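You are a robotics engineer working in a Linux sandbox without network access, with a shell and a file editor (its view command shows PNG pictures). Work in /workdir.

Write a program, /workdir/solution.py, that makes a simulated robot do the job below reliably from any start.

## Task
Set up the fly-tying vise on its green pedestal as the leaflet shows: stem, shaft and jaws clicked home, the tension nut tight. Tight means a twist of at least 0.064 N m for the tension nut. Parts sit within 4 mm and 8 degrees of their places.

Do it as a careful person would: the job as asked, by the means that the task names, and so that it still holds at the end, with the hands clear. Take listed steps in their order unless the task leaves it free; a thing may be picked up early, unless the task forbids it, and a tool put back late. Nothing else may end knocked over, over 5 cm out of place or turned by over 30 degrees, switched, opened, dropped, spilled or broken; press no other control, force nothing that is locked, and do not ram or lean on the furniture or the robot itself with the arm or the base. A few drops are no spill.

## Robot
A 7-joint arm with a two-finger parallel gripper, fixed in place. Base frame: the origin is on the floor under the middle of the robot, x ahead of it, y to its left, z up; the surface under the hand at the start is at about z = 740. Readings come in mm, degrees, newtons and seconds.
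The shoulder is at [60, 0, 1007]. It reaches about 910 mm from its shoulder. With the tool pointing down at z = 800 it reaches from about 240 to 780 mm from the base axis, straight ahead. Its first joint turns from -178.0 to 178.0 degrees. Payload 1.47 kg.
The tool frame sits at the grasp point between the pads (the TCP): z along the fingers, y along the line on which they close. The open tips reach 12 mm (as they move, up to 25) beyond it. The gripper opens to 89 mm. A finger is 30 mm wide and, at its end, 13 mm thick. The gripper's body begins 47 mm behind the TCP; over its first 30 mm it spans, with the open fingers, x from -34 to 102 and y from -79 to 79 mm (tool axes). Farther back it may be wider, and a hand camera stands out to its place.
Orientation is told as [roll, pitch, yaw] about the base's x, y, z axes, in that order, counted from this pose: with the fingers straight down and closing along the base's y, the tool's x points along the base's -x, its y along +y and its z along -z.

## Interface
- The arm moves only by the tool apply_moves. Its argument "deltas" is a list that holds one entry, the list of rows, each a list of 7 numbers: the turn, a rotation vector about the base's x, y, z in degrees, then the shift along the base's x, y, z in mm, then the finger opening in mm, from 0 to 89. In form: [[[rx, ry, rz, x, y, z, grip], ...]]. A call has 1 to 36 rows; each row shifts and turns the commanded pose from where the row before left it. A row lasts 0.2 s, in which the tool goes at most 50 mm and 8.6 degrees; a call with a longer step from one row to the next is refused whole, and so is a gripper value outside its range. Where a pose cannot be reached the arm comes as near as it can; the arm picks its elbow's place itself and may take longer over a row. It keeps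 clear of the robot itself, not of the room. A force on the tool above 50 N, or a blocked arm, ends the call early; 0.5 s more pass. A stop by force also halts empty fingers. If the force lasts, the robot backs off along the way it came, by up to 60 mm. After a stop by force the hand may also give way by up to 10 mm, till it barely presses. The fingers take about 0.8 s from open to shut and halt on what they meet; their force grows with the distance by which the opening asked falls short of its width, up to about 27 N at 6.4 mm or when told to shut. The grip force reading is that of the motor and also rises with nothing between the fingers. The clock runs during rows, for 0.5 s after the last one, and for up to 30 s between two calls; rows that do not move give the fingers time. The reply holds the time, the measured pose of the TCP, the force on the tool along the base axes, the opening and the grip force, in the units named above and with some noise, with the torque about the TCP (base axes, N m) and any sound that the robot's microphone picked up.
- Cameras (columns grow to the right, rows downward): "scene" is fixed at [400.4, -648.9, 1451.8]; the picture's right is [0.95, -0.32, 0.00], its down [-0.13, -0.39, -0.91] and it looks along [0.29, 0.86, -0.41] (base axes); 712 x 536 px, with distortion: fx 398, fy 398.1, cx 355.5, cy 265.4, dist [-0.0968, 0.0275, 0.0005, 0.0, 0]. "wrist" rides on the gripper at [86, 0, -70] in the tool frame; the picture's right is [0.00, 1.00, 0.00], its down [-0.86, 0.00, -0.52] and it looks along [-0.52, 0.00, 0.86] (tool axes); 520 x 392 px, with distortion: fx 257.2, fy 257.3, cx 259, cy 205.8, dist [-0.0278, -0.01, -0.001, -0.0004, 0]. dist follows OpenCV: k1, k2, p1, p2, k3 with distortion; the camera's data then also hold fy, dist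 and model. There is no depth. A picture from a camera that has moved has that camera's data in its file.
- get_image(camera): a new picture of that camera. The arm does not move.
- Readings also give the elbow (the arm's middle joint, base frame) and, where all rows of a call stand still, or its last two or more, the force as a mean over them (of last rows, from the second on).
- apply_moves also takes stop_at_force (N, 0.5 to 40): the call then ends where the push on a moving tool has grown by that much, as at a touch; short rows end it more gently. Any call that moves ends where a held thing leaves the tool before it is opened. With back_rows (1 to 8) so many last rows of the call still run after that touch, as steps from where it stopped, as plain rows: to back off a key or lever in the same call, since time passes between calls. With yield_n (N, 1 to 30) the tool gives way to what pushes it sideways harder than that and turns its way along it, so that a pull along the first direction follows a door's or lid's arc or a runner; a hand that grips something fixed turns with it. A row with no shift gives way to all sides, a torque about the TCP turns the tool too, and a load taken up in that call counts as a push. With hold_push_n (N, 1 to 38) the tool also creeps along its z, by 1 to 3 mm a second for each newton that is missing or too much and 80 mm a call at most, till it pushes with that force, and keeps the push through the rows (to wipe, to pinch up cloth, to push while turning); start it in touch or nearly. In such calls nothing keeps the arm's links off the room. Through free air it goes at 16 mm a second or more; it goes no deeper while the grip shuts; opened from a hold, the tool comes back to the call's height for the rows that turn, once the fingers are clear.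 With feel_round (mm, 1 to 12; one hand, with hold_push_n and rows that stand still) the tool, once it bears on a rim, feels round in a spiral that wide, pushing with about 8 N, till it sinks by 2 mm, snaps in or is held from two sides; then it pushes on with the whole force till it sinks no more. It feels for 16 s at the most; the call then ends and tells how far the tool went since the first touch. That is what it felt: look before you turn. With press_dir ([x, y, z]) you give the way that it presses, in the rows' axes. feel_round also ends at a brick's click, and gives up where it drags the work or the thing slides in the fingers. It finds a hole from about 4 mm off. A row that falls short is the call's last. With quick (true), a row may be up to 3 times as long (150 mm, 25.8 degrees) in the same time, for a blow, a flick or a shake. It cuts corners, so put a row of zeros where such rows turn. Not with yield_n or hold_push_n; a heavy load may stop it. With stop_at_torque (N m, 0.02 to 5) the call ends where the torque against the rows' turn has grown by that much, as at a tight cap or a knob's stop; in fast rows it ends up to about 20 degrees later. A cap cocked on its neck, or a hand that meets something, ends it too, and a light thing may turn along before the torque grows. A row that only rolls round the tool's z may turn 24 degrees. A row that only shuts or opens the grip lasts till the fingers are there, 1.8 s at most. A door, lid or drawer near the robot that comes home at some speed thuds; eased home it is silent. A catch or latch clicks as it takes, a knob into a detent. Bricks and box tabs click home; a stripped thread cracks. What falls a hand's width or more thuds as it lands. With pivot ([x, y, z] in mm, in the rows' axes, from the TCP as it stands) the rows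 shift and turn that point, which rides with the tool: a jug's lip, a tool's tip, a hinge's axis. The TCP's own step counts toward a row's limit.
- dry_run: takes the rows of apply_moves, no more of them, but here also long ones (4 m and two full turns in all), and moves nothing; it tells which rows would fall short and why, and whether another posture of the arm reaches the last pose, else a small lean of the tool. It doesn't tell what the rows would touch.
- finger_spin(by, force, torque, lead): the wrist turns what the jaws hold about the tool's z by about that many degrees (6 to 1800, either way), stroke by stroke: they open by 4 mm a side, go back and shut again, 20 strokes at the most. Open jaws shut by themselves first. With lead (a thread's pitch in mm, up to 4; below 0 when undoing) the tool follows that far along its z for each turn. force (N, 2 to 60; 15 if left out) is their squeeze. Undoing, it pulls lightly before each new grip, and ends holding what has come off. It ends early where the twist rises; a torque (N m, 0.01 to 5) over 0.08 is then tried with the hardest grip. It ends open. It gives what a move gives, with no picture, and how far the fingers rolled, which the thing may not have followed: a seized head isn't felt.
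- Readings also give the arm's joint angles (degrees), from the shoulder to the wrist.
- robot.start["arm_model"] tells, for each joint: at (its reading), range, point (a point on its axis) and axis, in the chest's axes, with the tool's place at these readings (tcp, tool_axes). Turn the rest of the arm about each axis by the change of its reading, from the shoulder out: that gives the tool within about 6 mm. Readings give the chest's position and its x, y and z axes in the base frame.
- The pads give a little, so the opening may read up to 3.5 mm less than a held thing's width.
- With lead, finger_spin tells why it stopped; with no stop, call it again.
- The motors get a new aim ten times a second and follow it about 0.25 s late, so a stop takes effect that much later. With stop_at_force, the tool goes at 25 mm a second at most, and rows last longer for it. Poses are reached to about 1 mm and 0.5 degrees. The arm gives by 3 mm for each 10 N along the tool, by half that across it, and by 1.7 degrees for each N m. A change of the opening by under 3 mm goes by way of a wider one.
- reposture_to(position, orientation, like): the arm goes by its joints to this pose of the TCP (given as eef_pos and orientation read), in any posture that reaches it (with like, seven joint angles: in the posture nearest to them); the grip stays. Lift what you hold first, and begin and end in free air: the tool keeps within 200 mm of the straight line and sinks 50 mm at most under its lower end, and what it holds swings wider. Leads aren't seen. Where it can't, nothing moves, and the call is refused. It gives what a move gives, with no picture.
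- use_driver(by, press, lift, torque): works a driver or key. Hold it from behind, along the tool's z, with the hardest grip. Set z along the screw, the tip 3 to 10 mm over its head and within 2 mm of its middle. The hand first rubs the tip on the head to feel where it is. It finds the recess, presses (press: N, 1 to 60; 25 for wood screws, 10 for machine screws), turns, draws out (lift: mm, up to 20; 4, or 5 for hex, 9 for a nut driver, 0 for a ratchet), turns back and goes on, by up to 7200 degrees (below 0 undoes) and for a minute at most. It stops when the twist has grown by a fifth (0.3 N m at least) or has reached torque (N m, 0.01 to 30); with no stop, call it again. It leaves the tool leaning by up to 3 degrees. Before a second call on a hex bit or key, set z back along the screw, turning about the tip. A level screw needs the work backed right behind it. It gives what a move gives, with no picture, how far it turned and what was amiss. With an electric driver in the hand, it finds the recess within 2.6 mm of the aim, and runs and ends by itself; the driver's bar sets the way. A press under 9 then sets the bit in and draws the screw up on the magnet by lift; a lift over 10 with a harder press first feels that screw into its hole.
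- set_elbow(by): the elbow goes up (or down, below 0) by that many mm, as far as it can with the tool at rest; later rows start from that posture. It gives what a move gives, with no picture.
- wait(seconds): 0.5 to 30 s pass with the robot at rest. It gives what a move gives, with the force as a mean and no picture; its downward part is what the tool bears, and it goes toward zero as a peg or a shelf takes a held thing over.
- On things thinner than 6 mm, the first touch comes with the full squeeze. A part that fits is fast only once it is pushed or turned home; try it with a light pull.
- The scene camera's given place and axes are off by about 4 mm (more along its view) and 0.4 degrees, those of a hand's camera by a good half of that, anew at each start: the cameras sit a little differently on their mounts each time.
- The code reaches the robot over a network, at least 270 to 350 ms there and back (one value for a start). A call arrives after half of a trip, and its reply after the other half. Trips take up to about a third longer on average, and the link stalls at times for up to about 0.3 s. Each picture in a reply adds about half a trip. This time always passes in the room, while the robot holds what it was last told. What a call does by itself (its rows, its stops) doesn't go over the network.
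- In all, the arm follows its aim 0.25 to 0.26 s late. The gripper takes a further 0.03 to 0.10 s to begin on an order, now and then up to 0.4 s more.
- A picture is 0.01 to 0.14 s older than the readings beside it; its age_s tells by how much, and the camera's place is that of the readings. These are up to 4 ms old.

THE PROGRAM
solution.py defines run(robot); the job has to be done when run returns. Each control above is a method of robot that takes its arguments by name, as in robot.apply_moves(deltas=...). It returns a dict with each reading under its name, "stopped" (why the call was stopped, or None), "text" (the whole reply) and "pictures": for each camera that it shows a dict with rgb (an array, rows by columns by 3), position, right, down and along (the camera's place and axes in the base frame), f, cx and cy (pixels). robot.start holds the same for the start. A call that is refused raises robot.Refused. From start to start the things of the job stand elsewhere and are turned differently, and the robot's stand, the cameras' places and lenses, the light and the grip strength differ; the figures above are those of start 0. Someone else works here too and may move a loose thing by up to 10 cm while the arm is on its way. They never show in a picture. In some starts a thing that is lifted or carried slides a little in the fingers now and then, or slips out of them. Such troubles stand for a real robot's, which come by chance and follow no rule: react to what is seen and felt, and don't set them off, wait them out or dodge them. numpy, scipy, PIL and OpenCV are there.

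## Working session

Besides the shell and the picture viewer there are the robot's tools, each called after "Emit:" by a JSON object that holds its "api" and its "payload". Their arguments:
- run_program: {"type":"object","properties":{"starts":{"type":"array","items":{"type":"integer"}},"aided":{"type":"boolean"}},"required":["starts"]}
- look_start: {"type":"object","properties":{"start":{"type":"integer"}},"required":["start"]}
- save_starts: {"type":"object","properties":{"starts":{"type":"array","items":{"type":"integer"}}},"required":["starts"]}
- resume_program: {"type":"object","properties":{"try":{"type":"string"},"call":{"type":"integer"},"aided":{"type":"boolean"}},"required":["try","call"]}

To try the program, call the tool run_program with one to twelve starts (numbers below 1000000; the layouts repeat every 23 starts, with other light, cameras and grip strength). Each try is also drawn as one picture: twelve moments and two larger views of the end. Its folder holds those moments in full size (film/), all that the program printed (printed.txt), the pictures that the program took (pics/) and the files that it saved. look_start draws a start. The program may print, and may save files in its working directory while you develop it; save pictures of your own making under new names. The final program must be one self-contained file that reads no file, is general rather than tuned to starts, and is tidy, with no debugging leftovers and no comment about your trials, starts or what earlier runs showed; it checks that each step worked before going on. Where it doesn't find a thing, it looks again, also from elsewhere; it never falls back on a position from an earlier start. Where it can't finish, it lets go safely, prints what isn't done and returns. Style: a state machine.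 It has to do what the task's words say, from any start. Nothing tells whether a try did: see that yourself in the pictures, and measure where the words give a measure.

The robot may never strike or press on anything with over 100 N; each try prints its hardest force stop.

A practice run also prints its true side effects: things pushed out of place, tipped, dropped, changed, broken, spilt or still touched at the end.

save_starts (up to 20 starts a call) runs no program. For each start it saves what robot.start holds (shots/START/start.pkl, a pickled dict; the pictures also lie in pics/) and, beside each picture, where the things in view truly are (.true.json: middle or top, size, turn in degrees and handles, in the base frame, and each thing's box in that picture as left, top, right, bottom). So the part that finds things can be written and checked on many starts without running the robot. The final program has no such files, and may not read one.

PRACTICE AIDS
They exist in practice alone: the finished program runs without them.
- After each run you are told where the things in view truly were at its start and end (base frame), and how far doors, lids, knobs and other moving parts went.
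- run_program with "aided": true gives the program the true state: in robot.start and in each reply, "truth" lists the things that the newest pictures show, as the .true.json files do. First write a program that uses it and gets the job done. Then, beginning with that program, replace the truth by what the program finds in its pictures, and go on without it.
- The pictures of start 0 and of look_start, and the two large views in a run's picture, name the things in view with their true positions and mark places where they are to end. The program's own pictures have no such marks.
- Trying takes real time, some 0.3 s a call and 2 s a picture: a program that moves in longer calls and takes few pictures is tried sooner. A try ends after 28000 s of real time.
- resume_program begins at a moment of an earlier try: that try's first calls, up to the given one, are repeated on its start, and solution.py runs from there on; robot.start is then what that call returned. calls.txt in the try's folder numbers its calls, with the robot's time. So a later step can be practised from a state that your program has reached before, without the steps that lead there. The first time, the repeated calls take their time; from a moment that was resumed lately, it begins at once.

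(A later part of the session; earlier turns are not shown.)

```bash
cd /workdir; cat src/c_vision.py; cat dev/t_rest.py dev/t_b.py dev/wl.py dev/top.py
```

```text
# ---------------------------------------------------------------------------
# Pictures, and fitting a shape's edges to them.
# ---------------------------------------------------------------------------


class Picture:
    """A picture freed of distortion. Its camera sits at carrier @ mount; the
    mount is shared between pictures, so that calibrating it improves all."""

    def __init__(self, shot, carrier=None, mount=None, opening=None):
        self.focal = vec(shot["f"], shot.get("fy", shot["f"]))
        self.centre = vec(shot["cx"], shot["cy"])
        matrix = np.array([[self.focal[0], 0, shot["cx"]], [0, self.focal[1], shot["cy"]], [0, 0, 1]])
        self.size = vec(*shot["rgb"].shape[1::-1])
        maps = cv2.initUndistortRectifyMap(matrix, np.array(shot.get("dist", np.zeros(5)), float), None, matrix,
                                           shot["rgb"].shape[1::-1], cv2.CV_32FC1)
        self.rgb = cv2.remap(np.ascontiguousarray(shot["rgb"]), *maps, cv2.INTER_CUBIC,
                             borderMode=cv2.BORDER_REPLICATE)
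        if carrier is None:
            carrier, mount = pose(shot["position"], frame(shot["along"], vec(*shot["right"]))), np.eye(4)
        self.carrier, self.mount, self.opening = carrier, mount, opening
        self.maps = {}

    @property
    def camera(self):
        return self.carrier @ self.mount

    @property
    def eye(self):
        return self.camera[:3, 3]

    @cached_property
    def tones(self):
        """Colours on a scale that gives dark edges their due."""
        return cv2.GaussianBlur(np.sqrt(self.rgb.astype(np.float32) + 4) * 16, (0, 0), 0.6)

    @cached_property
    def logs(self):
        return np.log(cv2.GaussianBlur(self.rgb.astype(np.float32), (0, 0), 1.0) + 6)

    @cached_property
    def clear(self):
        """The pixels that the fingers leave free."""
        mask = np.zeros(self.rgb.shape[:2], np.uint8)
        mask[4:-4, 4:-4] = 1
        if self.opening is not None:
            for corners in box_corners(hand_boxes(self.opening)[:7]):
                corners[:, 2] = np.maximum(corners[:, 2], -55)
                pixels = self.project(apply(self.carrier, corners))[0]
                cv2.fillConvexPoly(mask, cv2.convexHull(np.round(pixels).astype(np.int32)), 0)
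        return cv2.erode(mask, np.ones((5, 5), np.uint8)).astype(bool)

    def edge_map(self, slack):
        """For each pixel and each of eight directions, from 0 to 255: is there
        an edge with that normal within so many pixels?"""
        if slack not in self.maps:
            dx, dy = (cv2.Sobel(self.tones, cv2.CV_32F, k, 1 - k, scale=1 / 8) for k in (1, 0))
            xx, yy, xy = (dx * dx).sum(2), (dy * dy).sum(2), (dx * dy).sum(2)
            power, normal = np.hypot(xx - yy, 2 * xy), np.arctan2(2 * xy, xx - yy)
            strength = 255 * power / (power + 50 + 0.5 * cv2.dilate(power, np.ones((3, 3)))) * 1.5
            disc = cv2.getStructuringElement(cv2.MORPH_ELLIPSE, (2 * slack + 1, 2 * slack + 1))
            layers = [strength * np.maximum(np.cos(normal - k * np.pi / 4), 0) ** 2 for k in range(8)]
            layers = [cv2.GaussianBlur(cv2.dilate(layer, disc), (0, 0), 0.3 + slack / 3) for layer in layers]
            self.maps[slack] = np.dstack(layers).astype(np.uint8)
        return self.maps[slack]

    def project(self, points):
        """Pixels of the points, and their depths."""
        camera = self.camera
        local = (points - camera[:3, 3]) @ camera[:3, :3]
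        return local[..., :2] / np.maximum(local[..., 2:], 1) * self.focal + self.centre, local[..., 2]

    def on_level(self, pixels, height):
        """Where the pixels' rays meet a level plane."""
        rays = np.c_[(pixels - self.centre) / self.focal, np.ones(len(pixels))] @ self.camera[:3, :3].T
        return self.eye + rays * ((height - self.eye[2]) / np.minimum(rays[:, 2:], -1e-3))

    def read(self, image, pixels):
        index = np.clip(np.round(pixels), 0, self.size - 1).astype(int)
        return image[index[..., 1], index[..., 0]]

    def shows(self, points):
        pixels, depth = self.project(points)
        return self.read(self.clear, pixels) & (depth > 20)

    def peaks(self, pixels, normals, reach):
        """Offsets and weights of the picture's edges along each normal."""
        steps = np.arange(-reach - 1, reach + 1.01, 0.5)
        tangents = np.c_[-normals[:, 1], normals[:, 0]]
        profile = 0
        for aside in (-1, 0, 1):
            places = ((pixels + aside * tangents)[:, None] + steps[:, None] * normals[:, None]).astype(np.float32)
            profile = profile + cv2.remap(self.tones, places, None, cv2.INTER_CUBIC,
                                          borderMode=cv2.BORDER_REPLICATE) / 3
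        slope = np.linalg.norm(profile[:, 2:] - profile[:, :-2], axis=2)
        before, here, after = slope[:, :-2], slope[:, 1:-1], slope[:, 2:]
        is_peak = (here > before) & (here >= after)
        offsets = steps[2:-2] + 0.25 * (before - after) / np.minimum(before - 2 * here + after, -1e-6)
        weights = here ** 2 / (here ** 2 + 100) * (0.3 + 0.7 * here / (here.max(1, keepdims=True) + 1e-6))
        return offsets * is_peak, weights * is_peak


ROUGH = ((9, 3.5), (7, 2.5), (5, 1.7), (4, 1.1), (3, 0.8))
FINE = ROUGH[2:]


def visible_edges(shape, at, picture, screens=()):
    """The shape's edge points that the picture shows, with their pixels and
    their normals in the picture. Screens are (shape, pose) pairs in the way."""
    eye = apply(inverse(at), picture.eye)
    points, tangents, exists = shape.edges(eye)
    points, tangents = points[exists], tangents[exists]
    placed = apply(at, points)
    pixels, depth = picture.project(placed)
    along = picture.project(placed + 0.1 * tangents @ at[:3, :3].T)[0] - pixels
    keep = picture.shows(placed) & (np.linalg.norm(along, axis=1) * depth > 0.025 * picture.focal[0])
    keep[keep] = ~shape.hides(points[keep], eye)
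    for other, other_at in screens:
        back = inverse(other_at)
        keep[keep] = ~other.hides(apply(back, placed[keep]), apply(back, picture.eye), -0.4)
    along = unit(along[keep])
    return placed[keep], pixels[keep], np.c_[-along[:, 1], along[:, 0]]


@dataclass
class Match:
    at: np.ndarray
    score: float
    evidence: list      # for each picture: edge points, normals, and how well each agrees

    @property
    def support(self):
        """The edges that show, less those that should and do not."""
        return sum((agreement - 0.3).sum() for *_, agreement in self.evidence)

    def own_score(self, rivals):
        """The score without the edges that other things account for."""
        total, count = 0.0, 5
        for picture, points, normals, agreement in self.evidence:
            pixels, depth = picture.project(points)
            own = np.ones(len(points), bool)
            for shape, at in rivals:
                _, theirs, their_normals = visible_edges(shape, at, picture)
                close = cdist(pixels, theirs) < np.maximum(1.3 * picture.focal[0] / depth, 2.0)[:, None]
                own &= ~(close & (np.abs(normals @ their_normals.T) > 0.8)).any(1)
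            total, count = total + agreement[own].sum(), count + len(points)
        return total / count


def fit(shape, guess, spread, pictures, screens=(), schedule=ROUGH, calibrate=False, pivot=(0, 0, 0)):
    """Moves the shape until its edges lie on the pictures' edges. The spread tells
    how far it may be from the guess: three shifts, and three turns about its pivot.
    With calibrate, the camera's mount on the hand is corrected as well."""
    at = guess.copy()
    limits = np.r_[spread, (2, 2, 3, 0.3, 0.3, 0.3) if calibrate else [1e-4] * 6, [0.25] * 3 * len(pictures)]
    total = np.zeros(len(limits))
    for reach, sigma in schedule:
        rows, offsets, weights, shown = [], [], [], []
        for k, picture in enumerate(pictures):
            points, pixels, normals = visible_edges(shape, at, picture, screens)
            if len(points) < 4:
                continue
            axes, depth = picture.camera[:3, :3], picture.project(points)[1]
            pull = np.c_[normals * picture.focal, -(normals * (pixels - picture.centre)).sum(1)] / depth[:, None]
            pull = pull @ axes.T
            row = np.zeros((len(points), len(limits)))
            row[:, :6] = np.c_[pull, np.radians(np.cross(points - apply(at, pivot), pull))]
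            row[:, 6:12] = -np.c_[pull @ axes, np.radians(np.cross(points - picture.eye, pull)) @ axes]
            row[:, 12 + 3 * k:15 + 3 * k] = -pull
            slack = row[:, 12:] @ total[12:]
            offset, weight = picture.peaks(pixels + slack[:, None] * normals, normals, reach)
            rows.append(row), offsets.append(offset), weights.append(weight), shown.append((picture, points, normals))
        if not rows:
            return Match(guess, 0.0, [])
        rows, offsets, weights = np.vstack(rows), np.vstack(offsets), np.vstack(weights)
        stiffness, change = 6 * sigma ** 2 / limits ** 2, np.zeros(len(limits))
        for _ in range(8):
            belief = weights * np.exp(-0.5 * ((offsets - (rows @ change)[:, None]) / sigma) ** 2)
            belief /= belief.sum(1, keepdims=True) + 0.1
            change = np.linalg.solve(rows.T @ (rows * belief.sum(1)[:, None]) + np.diag(stiffness),
                                     rows.T @ (belief * offsets).sum(1) - stiffness * total)
        total += change
        at = shift(change[:3]) @ turn(change[3:6], norm(change[3:6]), apply(at, pivot)) @ at
        if calibrate:
            pictures[0].mount[:] = pictures[0].mount @ pose(change[6:9], rotation(change[9:12]))
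    agreement = (weights * np.exp(-0.5 * ((offsets - (rows @ change)[:, None]) / 0.8) ** 2)).max(1)
    shares = np.split(agreement, np.cumsum([len(points) for _, points, _ in shown]))
    return Match(at, agreement.sum() / (len(agreement) + 5), [(*each, share) for each, share in zip(shown, shares)])


def rate(shape, poses, pictures, slack):
    """How well the shape's edges agree with the pictures in each of the poses,
    if they may be off by the slack."""
    total, count = np.zeros(len(poses)), np.full(len(poses), 0.3)
    middles = poses[:, :3, :3] @ shape.middle + poses[:, :3, 3]
    for picture in pictures:
        distances = np.linalg.norm(middles - picture.eye, axis=1)
        chosen = np.flatnonzero(picture.shows(middles) & (distances < 480))
        if not len(chosen):
            continue
        edges = picture.edge_map(int(np.clip(round(slack * picture.focal[0] / distances[chosen].mean()), 0, 6)))
        for some in np.array_split(chosen, len(chosen) // 1000 + 1):
            local = (inverse(picture.camera) @ poses[some]).astype(np.float32)
            axes = local[:, :3, :3]
            sights = np.einsum("nij,ni->nj", poses[some, :3, :3], picture.eye - middles[some]).astype(np.float32)
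            outlines = shape.outlines[(sights @ SIGHTS.T).argmax(1)]
            points, tangents = axes @ outlines[:, :3] + local[:, :3, 3:], axes @ outlines[:, 3:]
            rays = points[:, :2] / np.maximum(points[:, 2:], 1)
            along = tangents[:, :2] - rays * tangents[:, 2:]
            normal = (np.arctan2(along[:, 0], -along[:, 1]) * np.float32(8 / np.pi) + np.float32(8.5)).astype(int) & 7
            column, row = (np.clip(rays[:, k] * float(picture.focal[k]) + float(picture.centre[k] + 0.5), 0,
                                   float(picture.size[k] - 1)).astype(int) for k in (0, 1))
            seen, weight = picture.clear[row, column], np.minimum(1, 300 / distances[some]) ** 2
            total[some] += weight * (edges[row, column, normal] * seen).mean(1) / 255
            count[some] += weight * seen.mean(1)
    return total / count


def polish(shape, at, spread, pictures, slacks=(3, 2, 2, 1, 1)):
    """The best rated pose near a guess, and its rating."""
    for k, slack in enumerate(slacks):
        poses = wobbled(at, vec(*spread) * 0.65 ** k, 250, shape.middle)
        ratings = rate(shape, poses, pictures, slack)
        at = poses[ratings.argmax()]
    return at, ratings.max()


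def grid(reach, step):
    line = np.arange(-int(reach / step), int(reach / step) + 1) * float(step)
    return np.stack(np.meshgrid(line, line, [0]), -1).reshape(-1, 3)


def scattered(poses, offsets):
    """Each of the poses shifted by each of the offsets."""
    result = np.repeat(np.array(poses)[:, None], len(offsets), 1)
    result[..., :3, 3] += offsets
    return result.reshape(-1, 4, 4)


def search(shape, guess, reach, turns, pictures, step=2.0):
    """The best level shift within reach, with the best of the turns."""
    poses = scattered([turn(Z, angle, guess[:3, 3]) @ guess for angle in turns], grid(reach, step))
    return poses[rate(shape, poses, pictures, step / 2).argmax()]


class Imprint:
    """The edges of a held part, just where one picture shows them."""

    def __init__(self, shape, at, picture):
        self.points, pixels, self.normals = visible_edges(shape, at, picture)
        offsets, weights = picture.peaks(pixels, self.normals, 4)
        best = (weights * np.exp(-0.5 * (offsets / 2.5) ** 2)).argmax(1)[:, None]
        self.shifts = np.take_along_axis(offsets, best, 1) * self.normals
        self.weights = np.take_along_axis(weights, best, 1)

    def agreement(self, motion, picture):
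        """The share of the edges that another picture shows where this motion takes them."""
        points = apply(motion, self.points)
        offsets, weights = picture.peaks(picture.project(points)[0] + self.shifts, self.normals, 2)
        found = (np.minimum(weights, self.weights) * np.exp(-0.5 * (offsets / 0.8) ** 2)).max(1)
        return found @ picture.shows(points) / self.weights.sum()
from wl import *
import sys
def upto(s,name):
    w=loadworld(s)
    for n,p in PARTS.items():
        if n==name: return w
        w.mount(n,w.goal(p)[0])
for n in sys.argv[1:] or PARTS:
    p=PARTS[n]; row=[]
    for up in p.ups:
        res=''; t=time.time()
        for s in (6,10,13,15):
            w=upto(s,n); w.drop(n)
            for at in free_poses(w,p,up,[w.poses['pedestal']],2):
                v=w.copy(); v.put(n,p.shape,pose(at[:3,3],frame(at[:3,2],Z)) if p.spins>4 and abs(at[2,2])<.99 else at); k='X'
                for i in range(3):
                    if plan_fitting(v,p,grasps(p),np.inf): k=str(i); break
                    if not can_take(v,p): k='T'; break
                    T=plan_parking(v,p,grasps(p),[v.poses['pedestal']])
                    if not T: k='P'; break
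                    v.put(n,p.shape,T.goal)
                res+=k
        row.append('%s:%s(%.0fs)'%(up.round(1),res,time.time()-t))
    print(n,*row,flush=True)
from wl import *
import sys
def upto(s,name):
    w=loadworld(s)
    for n,p in PARTS.items():
        if n==name: return w
        w.mount(n,w.goal(p)[0])
def lean(g): return angle_between(g.tool[:3,2],-Z)
def show(n,k,s=6):
    p=PARTS[n]; w=upto(s,n); w.drop(n); up=p.ups[k]
    at=free_poses(w,p,up,[w.poses['pedestal']],2)[0]; v=w.copy(); v.put(n,p.shape,at)
    goal,way=w.goal(p); seen={}
    for g in grasps(p):
        key=(round(lean(g)),tuple(np.abs(g.tool[:3,1]).round(1)))
        a=seen.setdefault(key,[0,0,0,0]); a[0]+=1
        if a[0]>40: continue
        pk=any(picks(v,p,g)); pl=any(place_posture(w,goal@t@g.tool,g.width,way,p.depth,(0,1.5,3)) for t in p.twins[::2])
        a[1]+=pk; a[2]+=pl; a[3]+=pk and pl
    print(n,up.round(2)); 
    for k in sorted(seen): print('  ',k[0],np.array(k[1]),seen[k])
if __name__=='__main__': show(sys.argv[1],int(sys.argv[2]))
from sv import *
def loadworld(s):
    poses,mount,cloth,top=pickle.load(open(f'/workdir/dev/worlds/w{s}.pkl','rb')); w=World()
    T=survey(s)[1]
    for n,at in poses.items():
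        sh=PARTS[n].shape if n in PARTS else {**BOARDS,'pedestal':PEDESTAL,'leaflet':LEAFLET}[n]
        w.put(n,sh,at)
    for n,(b,seat,_) in HOLDERS.items(): w.put(n,PARTS[n].shape,w.poses[b]@seat)
    from truth import TN
    for n,p in PARTS.items():
        if n in HOLDERS: continue
        at=w.poses[n].copy(); c=apply(at,p.shape.middle); t=min(find(T,TN[n]),key=lambda t:norm(c-t['centre']))
        if t['tilt']==0 and p.spins>4: at[:3,:3]=np.eye(3); at[:3,3]=vec(*t['centre'])-p.shape.middle
        cl=apply(at,p.shape.cloud); low=(cl[:,2]-w.level(cl,-1)).min()
        if low<3: at[2,3]-=low
        w.put(n,p.shape,at)
    c=max(cv2.findContours(np.uint8(top),cv2.RETR_EXTERNAL,cv2.CHAIN_APPROX_NONE)[0],key=len)[:,0]; w.border=CELLS[c[:,1],c[:,0]]
    return w
from wl import *
def top(w,c,half=200,S=420,tag=''):
    im=np.full((S,S,3),255,np.uint8); k=S/(2*half)
    def px(p): return np.c_[S/2+k*(p[:,0]-c[0]),S/2-k*(p[:,1]-c[1])]
    for u in px(w.border): cv2.circle(im,tuple(int(x) for x in u),1,(200,200,200),-1)
    for n in w.poses:
        cl=apply(w.poses[n],w.shapes[n].cloud); col=(0,0,200) if n in PARTS else (150,120,0)
        for u in px(cl): cv2.circle(im,tuple(int(x) for x in u),0,col,-1)
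        if n in PARTS: cv2.putText(im,n[:10],tuple(int(x) for x in px(cl.mean(0)[None])[0]+8),0,.4,(0,0,0),1)
    d=unit((SHOULDER-c)*(1,1,0)); a,b=px(np.array([c+30*d,c+90*d])).astype(int); cv2.arrowedLine(im,tuple(map(int,a)),tuple(map(int,b)),(0,160,0),1)
    cv2.putText(im,tag,(3,14),0,.5,(0,0,0),1)
    return im
if __name__=='__main__':
    ims=[]
    for s,n in ((14,'washer'),(16,'washer'),(9,'red spool')):
        w=loadworld(s); ims.append(top(w,apply(w.poses[n],PARTS[n].shape.middle),tag=str(s)))
    cv2.imwrite('v.png',np.hstack(ims))
```

```bash
cd /workdir; grep -n "REFUSED\|SETBACK" runs/048_start20/log.txt | cut -c1-420 | head -24; awk '/^> 43[0-9]|^> 44[0-9]/{p=1} p' runs/048_start20/log.txt | head -40 | cut -c1-220
```

```text
464:   447 reposture_to REFUSED it found no way there; nothing moved {'position': array([ 735.4,  -24.9, 1076.1]), 'orientation': array([  52.8,   44.2, -133.2]), 'like': array([ 38.8,  16.8, -50.7, 105.2, -90. ,  -1.6,  64.3])}
465:! SETBACK 447 carry bobbin cradle the arm refused a move (it found no way there; nothing moved)
471:   449 reposture_to REFUSED it found no way there; nothing moved {'position': array([ 691.7,  -65.8, 1025.3]), 'orientation': array([-32.1,  35.6,  97.3]), 'like': array([ 30.5,  10.6, -34.6, 112.4, -45.8,  25.5, 106.7])}
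472:   449 reposture_to REFUSED it found no way there; nothing moved {'position': array([ 709.6, -196.6, 1009.6]), 'orientation': array([ 22.4,  48.9, 157.3]), 'like': array([ 24.9,  23.1, -42.4, 104.4, -47.8,  23.2,  62.6])}
473:   449 reposture_to REFUSED it found no way there; nothing moved {'position': array([ 744.7,  -47.3, 1059.7]), 'orientation': array([  56.9,   29.9, -144.7]), 'like': array([ 42.1,  21.2, -47.4, 103.2, -63.1,  22.5,  36.8])}
474:! SETBACK 449 aim bobbin cradle there is no place to look from
479:   450 reposture_to REFUSED it found no way there; nothing moved {'position': array([ 671.7,  -61.4, 1010.5]), 'orientation': array([ -1.9,  43.7, 144.1]), 'like': array([ 30. ,   7.5, -33.9, 117.2, -44.7,  24.1,  69. ])}
481:   451 reposture_to REFUSED it found no way there; nothing moved {'position': array([ 781.5,   64. , 1190.3]), 'orientation': array([  87.9,   24. , -123.5]), 'like': array([ 61.9,  33.1, -64.7,  89.2, -79.8,  28.5,  47.8])}
482:   451 reposture_to REFUSED it found no way there; nothing moved {'position': array([651.6,  17.2, 971.7]), 'orientation': array([  49.5,    2.9, -116.3]), 'like': array([ 50.2,   7.8, -49.1, 124.5, -71.9,  15.6,   6.5])}
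483:! SETBACK 451 aim bobbin cradle there is no place to look from
488:   452 reposture_to REFUSED it found no way there; nothing moved {'position': array([ 692.2,  -68.3, 1027.6]), 'orientation': array([-36.7,  37.3,  92.6]), 'like': array([ 40.1,  11.7, -45.1, 113.5, -52.2,  23.3, 115.9])}
489:   452 reposture_to REFUSED it found no way there; nothing moved {'position': array([ 712.9, -178.4, 1047.5]), 'orientation': array([ 32. ,  56.4, 168. ]), 'like': array([ 41.1,  24.9, -59.7, 106.4, -58.9,  18.8,  73.6])}
490:   452 reposture_to REFUSED it found no way there; nothing moved {'position': array([ 741.6,  -27.5, 1093.7]), 'orientation': array([  65.3,   33.2, -137.6]), 'like': array([ 55.1,  21.6, -60.6, 104.4, -75.4,  19.9,  49.8])}
491:! SETBACK 452 aim bobbin cradle there is no place to look from
496:   453 reposture_to REFUSED it found no way there; nothing moved {'position': array([ 694.7,  -68.6, 1025.5]), 'orientation': array([-37.5,  37.1,  92.2]), 'like': array([ 38.2,  12.1, -43.4, 113.3, -53.5,  22.5, 117.4])}
497:   453 reposture_to REFUSED it found no way there; nothing moved {'position': array([ 704.7, -184.7, 1044. ]), 'orientation': array([ 28.6,  56.2, 164.3]), 'like': array([ 41.6,  23.9, -60.7, 108. , -57.9,  18. ,  73.6])}
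498:   453 reposture_to REFUSED it found no way there; nothing moved {'position': array([ 743.2,  -31.6, 1100.9]), 'orientation': array([  65.9,   34.3, -138.4]), 'like': array([ 55.5,  22.1, -61.5, 103.7, -74.7,  20.3,  50.5])}
499:! SETBACK 453 aim bobbin cradle there is no place to look from
504:   454 reposture_to REFUSED it found no way there; nothing moved {'position': array([ 693.3,  -66.6, 1032.9]), 'orientation': array([-36.4,  39.2,  94.7]), 'like': array([ 43.1,  11.8, -48.3, 113.6, -53.1,  22.5, 114.4])}
505:   454 reposture_to REFUSED it found no way there; nothing moved {'position': array([ 716.9, -175. , 1049.4]), 'orientation': array([ 33.6,  56.4, 169.7]), 'like': array([ 41. ,  25.4, -59.2, 105.6, -59.4,  19.2,  73.6])}
506:   454 reposture_to REFUSED it found no way there; nothing moved {'position': array([ 740. ,  -27.2, 1095.3]), 'orientation': array([  65.4,   32.8, -137.2]), 'like': array([ 56. ,  21.4, -61.6, 104.7, -75.3,  19.5,  49.1])}
507:! SETBACK 454 aim bobbin cradle there is no place to look from
512:   455 reposture_to REFUSED it found no way there; nothing moved {'position': array([ 678.5, -192.5, 1008.1]), 'orientation': array([ 14.3,  53.2, 151.2]), 'like': array([ 38.5,  20. , -58.6, 114.2, -55.7,  13.8,  75. ])}
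711:! SETBACK 654 carry sight arm it slipped out of the fingers
> 441 carry bobbin cradle cpu 76
   442 repos  t 762.3 [333.7, 5.2, 861.0] F [-0.4, 1.0, -0.7] op 18.5 
   443 repos  t 763.6 [333.7, 4.9, 921.9] F [-1.1, 0.6, 0.0] op 18.5 
   444 repos  t 764.9 [333.6, 4.4, 1001.0] F [0.0, -0.7, -0.6] op 18.5  ELBOW 15 [  99.   25. -121.  123. -155.  -74.   54.]
   445 repos  t 766.3 [439.6, 23.9, 977.5] F [0.5, 0.2, -0.2] op 18.5 
   446 repos  t 767.7 [543.1, 38.3, 978.2] F [0.4, 0.2, -0.5] op 18.5 
   447 repos  t 769.0 [632.1, 34.1, 1002.3] F [-0.6, -0.2, -1.0] op 18.5 
   447 reposture_to REFUSED it found no way there; nothing moved {'position': array([ 735.4,  -24.9, 1076.1]), 'orientation': array([  52.8,   44.2, -133.2]), 'like': array([ 38.8,  16.8, -50.7, 105.2, -90. ,  -1.6,  64.
! SETBACK 447 carry bobbin cradle the arm refused a move (it found no way there; nothing moved)
> 447 recover bobbin cradle cpu 77
   448 wait {seconds: 0.5} t 770.6 [631.9, 34.6, 1002.3] F [-0.2, -0.2, -1.1] op 18.5 left 160.2 side [-104.9  -58.3   -0. ] 
> 448 choose bobbin cradle cpu 77
> 448 aim bobbin cradle cpu 77
   449 repos  t 772.3 [695.4, 17.4, 1031.1] F [-0.3, 0.4, -0.5] op 18.5 
   449 reposture_to REFUSED it found no way there; nothing moved {'position': array([ 691.7,  -65.8, 1025.3]), 'orientation': array([-32.1,  35.6,  97.3]), 'like': array([ 30.5,  10.6, -34.6, 112.4, -45.8,  25.5, 106.7])
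   449 reposture_to REFUSED it found no way there; nothing moved {'position': array([ 709.6, -196.6, 1009.6]), 'orientation': array([ 22.4,  48.9, 157.3]), 'like': array([ 24.9,  23.1, -42.4, 104.4, -47.8,  23.2,  62.6])
   449 reposture_to REFUSED it found no way there; nothing moved {'position': array([ 744.7,  -47.3, 1059.7]), 'orientation': array([  56.9,   29.9, -144.7]), 'like': array([ 42.1,  21.2, -47.4, 103.2, -63.1,  22.5,  36.
! SETBACK 449 aim bobbin cradle there is no place to look from
> 449 recover bobbin cradle cpu 77
   450 wait {seconds: 0.5} t 775.0 [695.3, 17.2, 1031.4] F [0.6, 0.0, -0.8] op 18.5 left 192.2 side [-170.5  -37.4   -0.1] 
> 450 choose bobbin cradle cpu 77
> 450 aim bobbin cradle cpu 77
   450 reposture_to REFUSED it found no way there; nothing moved {'position': array([ 671.7,  -61.4, 1010.5]), 'orientation': array([ -1.9,  43.7, 144.1]), 'like': array([ 30. ,   7.5, -33.9, 117.2, -44.7,  24.1,  69. ])
   451 repos  t 777.2 [653.3, 21.3, 1057.2] F [-0.2, 0.2, -0.4] op 18.5 
   451 reposture_to REFUSED it found no way there; nothing moved {'position': array([ 781.5,   64. , 1190.3]), 'orientation': array([  87.9,   24. , -123.5]), 'like': array([ 61.9,  33.1, -64.7,  89.2, -79.8,  28.5,  47.
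   451 reposture_to REFUSED it found no way there; nothing moved {'position': array([651.6,  17.2, 971.7]), 'orientation': array([  49.5,    2.9, -116.3]), 'like': array([ 50.2,   7.8, -49.1, 124.5, -71.9,  15.6,   6.5])
! SETBACK 451 aim bobbin cradle there is no place to look from
> 451 recover bobbin cradle cpu 78
   452 wait {seconds: 0.5} t 779.2 [654.0, 21.3, 1057.4] F [0.5, -0.8, 0.3] op 18.5 left 218.5 side [-128.8  -41.6   -0.1] 
> 452 choose bobbin cradle cpu 78
> 452 aim bobbin cradle cpu 78
   452 reposture_to REFUSED it found no way there; nothing moved {'position': array([ 692.2,  -68.3, 1027.6]), 'orientation': array([-36.7,  37.3,  92.6]), 'like': array([ 40.1,  11.7, -45.1, 113.5, -52.2,  23.3, 115.9])
   452 reposture_to REFUSED it found no way there; nothing moved {'position': array([ 712.9, -178.4, 1047.5]), 'orientation': array([ 32. ,  56.4, 168. ]), 'like': array([ 41.1,  24.9, -59.7, 106.4, -58.9,  18.8,  73.6])
   452 reposture_to REFUSED it found no way there; nothing moved {'position': array([ 741.6,  -27.5, 1093.7]), 'orientation': array([  65.3,   33.2, -137.6]), 'like': array([ 55.1,  21.6, -60.6, 104.4, -75.4,  19.9,  49.
! SETBACK 452 aim bobbin cradle there is no place to look from
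> 452 recover bobbin cradle cpu 78
   453 wait {seconds: 0.5} t 781.8 [654.0, 21.3, 1057.4] F [0.7, 0.3, -0.4] op 18.5 left 218.5 side [-128.8  -41.6   -0.1] 
> 453 choose bobbin cradle cpu 78
> 453 aim bobbin cradle cpu 78
   453 reposture_to REFUSED it found no way there; nothing moved {'position': array([ 694.7,  -68.6, 1025.5]), 'orientation': array([-37.5,  37.1,  92.2]), 'like': array([ 38.2,  12.1, -43.4, 113.3, -53.5,  22.5, 117.4])
```

```bash
cd /workdir; grep -n "SETBACK\| plan \| close \| hunt " runs/048_start18/log.txt | cut -c1-200 | head -70; ls runs/048_start18 | grep -v "^ck" | head -80 | tr '\n' ' '
```

```text
54: close red spool 0.69 [247.2 277.2 740. ] r[-0.   0.   9.8] moved [-1.2  0.8 -0.5] tilt 0 err [0.2 0.2 0.5] 3
55:> 70 plan red spool cpu 21
56: plan fit g0.0 c0.3 lean 0/0 short 0 w 20.6 [ 0.   0.  28.2] r[  0. 180.   0.] 1s
104: close yellow spool 0.67 [371.6 519.6 740. ] r[ 0.   0.  -9.2] moved [-2.2  0.9 -0.3] tilt 0 err [-0.4  0.6  0.5] 3
105:> 115 plan yellow spool cpu 24
106: plan fit g0.0 c0.1 lean 0/0 short 1.5 w 20.6 [ 0.   0.  26.4] r[  0. 180.   0.] 0s
150: close stacker cup 0.63 [340.6 234.2 740.1] r[-0.3  0.3 25.3] moved [-0.1  0.2 -0.3] tilt 0 err [-0.4 -0.7  0.1] 3
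151:> 157 plan stacker cup cpu 27
152: plan fit g0.0 c0.1 lean 0/0 short 0 w 18.6 [ 0.   0.  36.4] r[  0. 180.   0.] 0s
199: close stacker funnel 0.63 [394.7 175.3 740. ] r[-0.   0.  14.3] moved [-0.4  0.7 -0.9] tilt 0 err [-0.3 -0.7  0. ] 3
200:> 202 plan stacker funnel cpu 29
201: plan fit g0.0 c0.1 lean 0/0 short 0 w 21.4 [ 0.   0.  50.4] r[  0. 180.   0.] 0s
213:! SETBACK 212 carry stacker funnel it slipped out of the fingers
231:> 227 hunt stacker funnel cpu 30
239: hunt ['stacker funnel'] ['[467.8 330.9 745.6] r[ 89.1   1.4 -81.7]']
253: close stacker funnel 0.52 [467.7 331.3 746.8] r[ 29.4 -76.8  34.6] moved [0.1 0.2 1. ] tilt 81 err [-0.5  0.5  0.8] 3
254:> 254 plan stacker funnel cpu 32
255: plan fit g0.6 c0.9 lean 56/25 short 0 w 21.4 [-13.4   0.   46.9] r[  0. 155.   0.] 0s
279:! SETBACK 276 carry stacker funnel it slipped out of the fingers
294:> 288 hunt stacker funnel cpu 33
301: hunt ['stacker funnel'] ['[461.3 360.3 746.1] r[ 2.5 85.1 56.4]']
314: close stacker funnel 0.61 [461.4 360.2 746.8] r[ -99.   -28.7 -116.4] moved [ 0.1 -0.2  0.6] tilt 81 err [ 0.4 -0.3  0.6] 3
315:> 313 plan stacker funnel cpu 35
316:! SETBACK 313 plan stacker funnel the hand has no room for it
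355:> 362 hunt stacker funnel cpu 49
362: hunt ['stacker funnel'] ['[461.7 360.  746.1] r[-12.3  81.6  39.6]']
371: close stacker funnel 0.56 [461.2 360.6 746.7] r[ -99.   -28.9 -116.2] moved [-0.4  0.6  0.5] tilt 81 err [0.2 0.2 0.5] 3
372:> 383 plan stacker funnel cpu 51
373:! SETBACK 383 plan stacker funnel the hand has no room for it
391: close stacker funnel 0.54 [461.2 360.  746.9] r[ -98.4  -29.1 -116.2] moved [-0.1 -0.6  0.3] tilt 81 err [ 0.1 -0.4  0.8] 3
392:> 401 plan stacker funnel cpu 54
393:! SETBACK 401 plan stacker funnel the hand has no room for it
412: close stacker funnel 0.54 [461.3 360.3 746.9] r[ -98.5  -28.8 -116.5] moved [0.2 0.2 0. ] tilt 80 err [ 0.3 -0.2  0.9] 3
413:> 420 plan stacker funnel cpu 56
414:! SETBACK 420 plan stacker funnel the hand has no room for it
461: close stacker funnel 0.55 [461.3 359.9 746.7] r[ -99.   -28.7 -116.4] moved [-0.4 -1.5  4.3] tilt 81 err [ 0.3 -0.6  0.6] 3
462:> 479 plan stacker funnel cpu 70
463:! SETBACK 479 plan stacker funnel the hand has no room for it
481: close stacker funnel 0.53 [461.4 359.8 746.9] r[ -99.1  -29.  -116. ] moved [0.1 0.  0.1] tilt 81 err [ 0.4 -0.6  0.7] 3
482:> 497 plan stacker funnel cpu 72
483:! SETBACK 497 plan stacker funnel the hand has no room for it
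503: close stacker funnel 0.59 [461.5 360.1 746.9] r[ -98.8  -28.9 -116.3] moved [0.1 0.3 0.1] tilt 81 err [ 0.5 -0.3  0.8] 3
504:> 517 plan stacker funnel cpu 75
505:! SETBACK 517 plan stacker funnel the hand has no room for it
546: close stacker funnel 0.53 [461.4 360.7 746.8] r[ -99.   -28.6 -116.6] moved [-0.6  0.9  0.9] tilt 81 err [0.5 0.2 0.7] 3
547:> 570 plan stacker funnel cpu 89
548:! SETBACK 570 plan stacker funnel the hand has no room for it
568: close stacker funnel 0.57 [461.6 360.1 746.9] r[ -98.5  -28.9 -116.4] moved [ 0.1 -0.5  0.1] tilt 80 err [ 0.6 -0.3  0.8] 3
569:> 590 plan stacker funnel cpu 92
570:! SETBACK 590 plan stacker funnel the hand has no room for it
calls.txt f0070_find_red_spool.jpg f0075_take_red_spool.jpg f0082_held_red_spool.jpg f0103_check_red_spool.jpg f0115_find_yellow_spool.jpg f0119_take_yellow_spool.jpg f0127_held_yellow_spool.jpg f0151_check_yellow_spool.jpg f0157_find_stacker_cup.jpg f0161_take_stacker_cup.jpg f0169_held_stacker_cup.jpg f0193_check_stacker_cup.jpg f0202_find_stacker_funnel.jpg f0207_take_stacker_funnel.jpg f0254_find_stacker_funnel.jpg f0266_take_stacker_funnel.jpg f0313_find_stacker_funnel.jpg f0383_find_stacker_funnel.jpg f0401_find_stacker_funnel.jpg f0420_find_stacker_funnel.jpg f0479_find_stacker_funnel.jpg f0497_find_stacker_funnel.jpg f0517_find_stacker_funnel.jpg f0570_find_stacker_funnel.jpg f0590_find_stacker_funnel.jpg film.png log.txt p0157_find_stacker_cup.pkl p0239_hunt.pkl p0299_hunt.pkl p0354_survey.pkl p0373_hunt.pkl p0456_survey.pkl p0549_survey.pkl printed.txt solution.py 
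```

```bash
cd /workdir; sed -n 440,456p runs/048_start20/log.txt | cut -c1-200; sed -n 508,540p runs/048_start20/log.txt | cut -c1-200; ls runs/048_start20 | grep "^ck" | tr '\n' ' '; grep -l REFUSED runs/*/log.txt | while read f; do echo $f $(grep -c REFUSED $f); done
```

```text
   424 apply {sum: [0.0, 0.0, 0.0], n: 1, grip: 28.6} t 730.8 [333.7, -59.8, 880.9] F [1.2, 0.4, -0.2] op 28.6 
   425 repos  t 732.3 [334.0, -62.4, 931.6] F [0.2, 0.5, -0.3] op 28.6 
   426 repos  t 733.5 [334.9, -60.9, 991.4] F [-0.6, -0.1, 0.5] op 28.6 
   427 repos  t 735.5 [511.1, -248.8, 967.9] F [0.1, 0.4, -0.7] op 28.6 
   428 repos  t 737.5 [631.9, -117.3, 991.5] F [0.4, -0.2, 0.4] op 28.6 
   429 repos  t 739.2 [571.6, -18.9, 966.4] F [0.7, -0.4, 0.4] op 28.6 
   430 repos  t 740.6 [498.3, 10.7, 958.4] F [0.1, 0.7, 0.2] op 28.6 
   431 repos  t 741.9 [413.3, 13.1, 970.0] F [-0.7, -0.4, 0.7] op 28.6  ELBOW 14 [  88.   23. -111.  123. -141.  -61.   49.]
   432 repos  t 743.1 [335.0, 2.0, 1001.0] F [0.8, -0.2, 0.3] op 28.6  ELBOW 14 [  97.   27. -120.  123. -154.  -75.   52.]
   433 repos  t 744.4 [334.4, 3.0, 921.7] F [-0.6, 0.0, 0.2] op 28.6 
   434 repos  t 745.7 [333.8, 2.6, 861.9] F [0.9, 0.1, -0.8] op 28.6 
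   435 repos  t 747.5 [333.5, 3.2, 813.3] F [-0.2, 0.0, -0.9] op 28.6 
 measure bobbin cradle 0.61 moved [ 0.1  0.1 -0.8] [-0.1 -0.1  0.5]  err [ 0.1  1.4 -0.3] 1
   437 apply {stop_at_force: 4, sum: [-0.4, 2.0, -39.9], n: 14, grip: 28.6} t 751.6 [333.5, 4.2, 772.2] F [-1.0, 0.1, -0.1] op 28.6 
   438 apply {stop_at_force: 2, sum: [-0.1, 0.2, -8.6], n: 13, grip: 28.6} t 754.4 [333.6, 4.1, 765.7] F [0.0, 0.2, 0.1] op 28.6 stopped in row 10: the force on the tool changed by as much as was aske
   439 apply {sum: [0.0, 0.0, 0.0], n: 1, grip: 0.0} t 755.8 [334.4, 5.0, 767.4] F [1.1, 0.0, 0.6] op 18.5 
   441 apply {stop_at_force: 8, sum: [0.0, 0.0, 45.0], n: 16, grip: 0.0} t 760.3 [334.7, 4.3, 811.6] F [-1.4, -0.8, 0.8] op 18.5 left -38.8 side [211.9 -28.8   0.2] 
> 454 recover bobbin cradle cpu 79
   455 wait {seconds: 0.5} t 787.4 [654.0, 21.3, 1057.4] F [0.3, 0.0, -0.3] op 18.5 left 218.5 side [-128.8  -41.6   -0.1] 
> 455 choose bobbin cradle cpu 79
> 455 aim bobbin cradle cpu 79
   455 reposture_to REFUSED it found no way there; nothing moved {'position': array([ 678.5, -192.5, 1008.1]), 'orientation': array([ 14.3,  53.2, 151.2]), 'like': array([ 38.5,  20. , -58.6, 114.2, -
   456 repos  t 789.9 [610.4, 25.2, 1084.8] F [0.3, -0.7, -0.3] op 18.5 
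   457 repos  t 791.8 [572.7, -18.0, 1025.2] F [-0.3, 0.8, -0.2] op 18.5 
   458 repos  t 793.6 [490.1, 32.2, 918.3] F [0.2, 0.6, -0.4] op 18.5 
   460 repos  t 795.9 [552.6, 58.2, 911.2] F [0.2, 0.1, -0.3] op 18.5 
   461 repos  t 797.7 [574.6, 89.0, 891.8] F [-0.4, 0.8, -1.3] op 18.5 
 measure pedestal 0.62 moved [ 0.3  0.8 -0. ] [ 0.  0. -0.]  err [ 0.8  1.  -0.2] 2
   463 repos  t 800.5 [599.7, 1.3, 940.9] F [-0.2, 0.1, 0.7] op 18.5 
   464 repos  t 802.4 [576.4, -62.6, 996.9] F [-0.1, 0.5, 0.3] op 18.5 
   465 repos  t 803.7 [576.4, -61.7, 948.1] F [-0.5, 0.3, -0.3] op 18.5 
   467 repos  t 806.2 [573.5, -61.9, 937.9] F [-0.1, 0.0, -0.4] op 18.5 
   468 repos  t 808.1 [542.7, -25.2, 967.9] F [0.0, -0.3, -0.4] op 18.5 
   470 repos  t 810.2 [523.7, -19.8, 951.3] F [-0.4, 0.8, -1.0] op 18.5 
   471 repos  t 811.7 [500.0, -2.9, 948.1] F [-0.3, -0.6, 0.1] op 18.5 
 measure stem 0.59 moved [-0.2 -0.2  0. ] [ 0.2 -0.  -0. ] rel [ 0.3 -0.2 -0.4] r[ 0.1  0.1 -0. ] err [ 0.6  0.4 -0.8] 3
> 472 plan bobbin cradle cpu 80
 plan fit g0.0 c0.3 lean -1/0 short 16 w 19.6 [ 0.   0.  26.4] r[180.   0.   0.] 0s
> 472 carry bobbin cradle cpu 80
   473 repos  t 814.5 [546.1, -22.4, 1011.7] F [0.2, 0.0, 0.2] op 18.5 
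   474 repos  t 815.9 [544.2, -22.9, 961.5] F [-0.3, 0.2, -0.3] op 18.5 
 slid False true [-3.3 -0.5  7.6] 0.50
   476 repos  t 817.9 [546.3, -22.6, 934.3] F [0.8, -0.5, 0.1] op 18.5 
> 476 put_on bobbin cradle cpu 81
   477 apply {hold_push_n: 4, sum: [0.0, 0.0, 0.0], n: 36, grip: 0.0} t 826.0 [545.0, -22.2, 909.5] F [-1.6, 2.2, 2.1] op 18.5 left 60.1 side [ 0.2 -0.5 -0. ] 
   478 apply {hold_push_n: 4, sum: [0.0, 0.0, 0.0], n: 36, grip: 0.0} t 834.0 [545.6, -22.7, 905.5] F [-1.7, 0.5, 4.1] op 18.5 left 55.0 side [-0.6 -0.5 -0. ] 
   479 apply {hold_push_n: 4, sum: [0.0, 0.0, 0.0], n: 33, grip: 0.0} t 841.4 [544.8, -22.4, 903.8] F [-1.6, 0.7, 3.9] op 18.5 left 53.5 side [ 0.4 -0.2  0. ] 
   480 apply {hold_push_n: 4, sum: [0.0, 0.0, 0.0], n: 31, grip: 0.0} t 848.4 [544.8, -22.4, 903.3] F [-2.2, 0.7, 4.5] op 18.5 left 53.5 side [-0.  -0.9 -0. ] 
   481 apply {hold_push_n: 4, feel_round: 2.5, sum: [0.0, 0.0, 0.0], n: 9, grip: 0.0} t 853.5 [543.9, -22.8, 903.4] F [1.1, 0.2, 0.9] op 18.5 left 52.7 side [ 0.4 -0.6 -0. ] the tool went since the fi
   482 apply {hold_push_n: 4, sum: [0.0, 0.0, 0.0], n: 31, grip: 0.0} t 860.6 [545.9, -21.9, 902.8] F [-0.2, -0.3, 4.2] op 18.5 left 52.4 side [-0.4 -0.8 -0. ] 
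ck0058.pkl ck0089.pkl ck0111.pkl ck0134.pkl ck0153.pkl ck0178.pkl ck0192.pkl ck0219.pkl ck0233.pkl ck0245.pkl ck0266.pkl ck0289.pkl ck0298.pkl ck0331.pkl ck0349.pkl ck0383.pkl ck0407.pkl ck0492.pkl ck0544.pkl ck0585.pkl ck0607.pkl ck0656.pkl ck0718.pkl ck0753.pkl ck0791.pkl ck0823.pkl ck0862.pkl ck0884.pkl ck0919.pkl ck0942.pkl ck0975.pkl ck1003.pkl ck1042.pkl ck1065.pkl ck1113.pkl ck1148.pkl ck1191.pkl ck1219.pkl ck1255.pkl ck1277.pkl ck1323.pkl ck1386.pkl runs/035_start1/log.txt 12
runs/035_start3/log.txt 4
runs/036_start10/log.txt 7
runs/036_start2/log.txt 1
runs/036_start5/log.txt 1
runs/037_start3/log.txt 57
runs/041_start1/log.txt 1
runs/041_start2/log.txt 7
runs/041_start6/log.txt 2
runs/042_start0/log.txt 15
runs/042_start4/log.txt 1
runs/042_start7/log.txt 1
runs/042_start8/log.txt 1
runs/048_start102/log.txt 1
runs/048_start20/log.txt 18
runs/048_start21/log.txt 1
```

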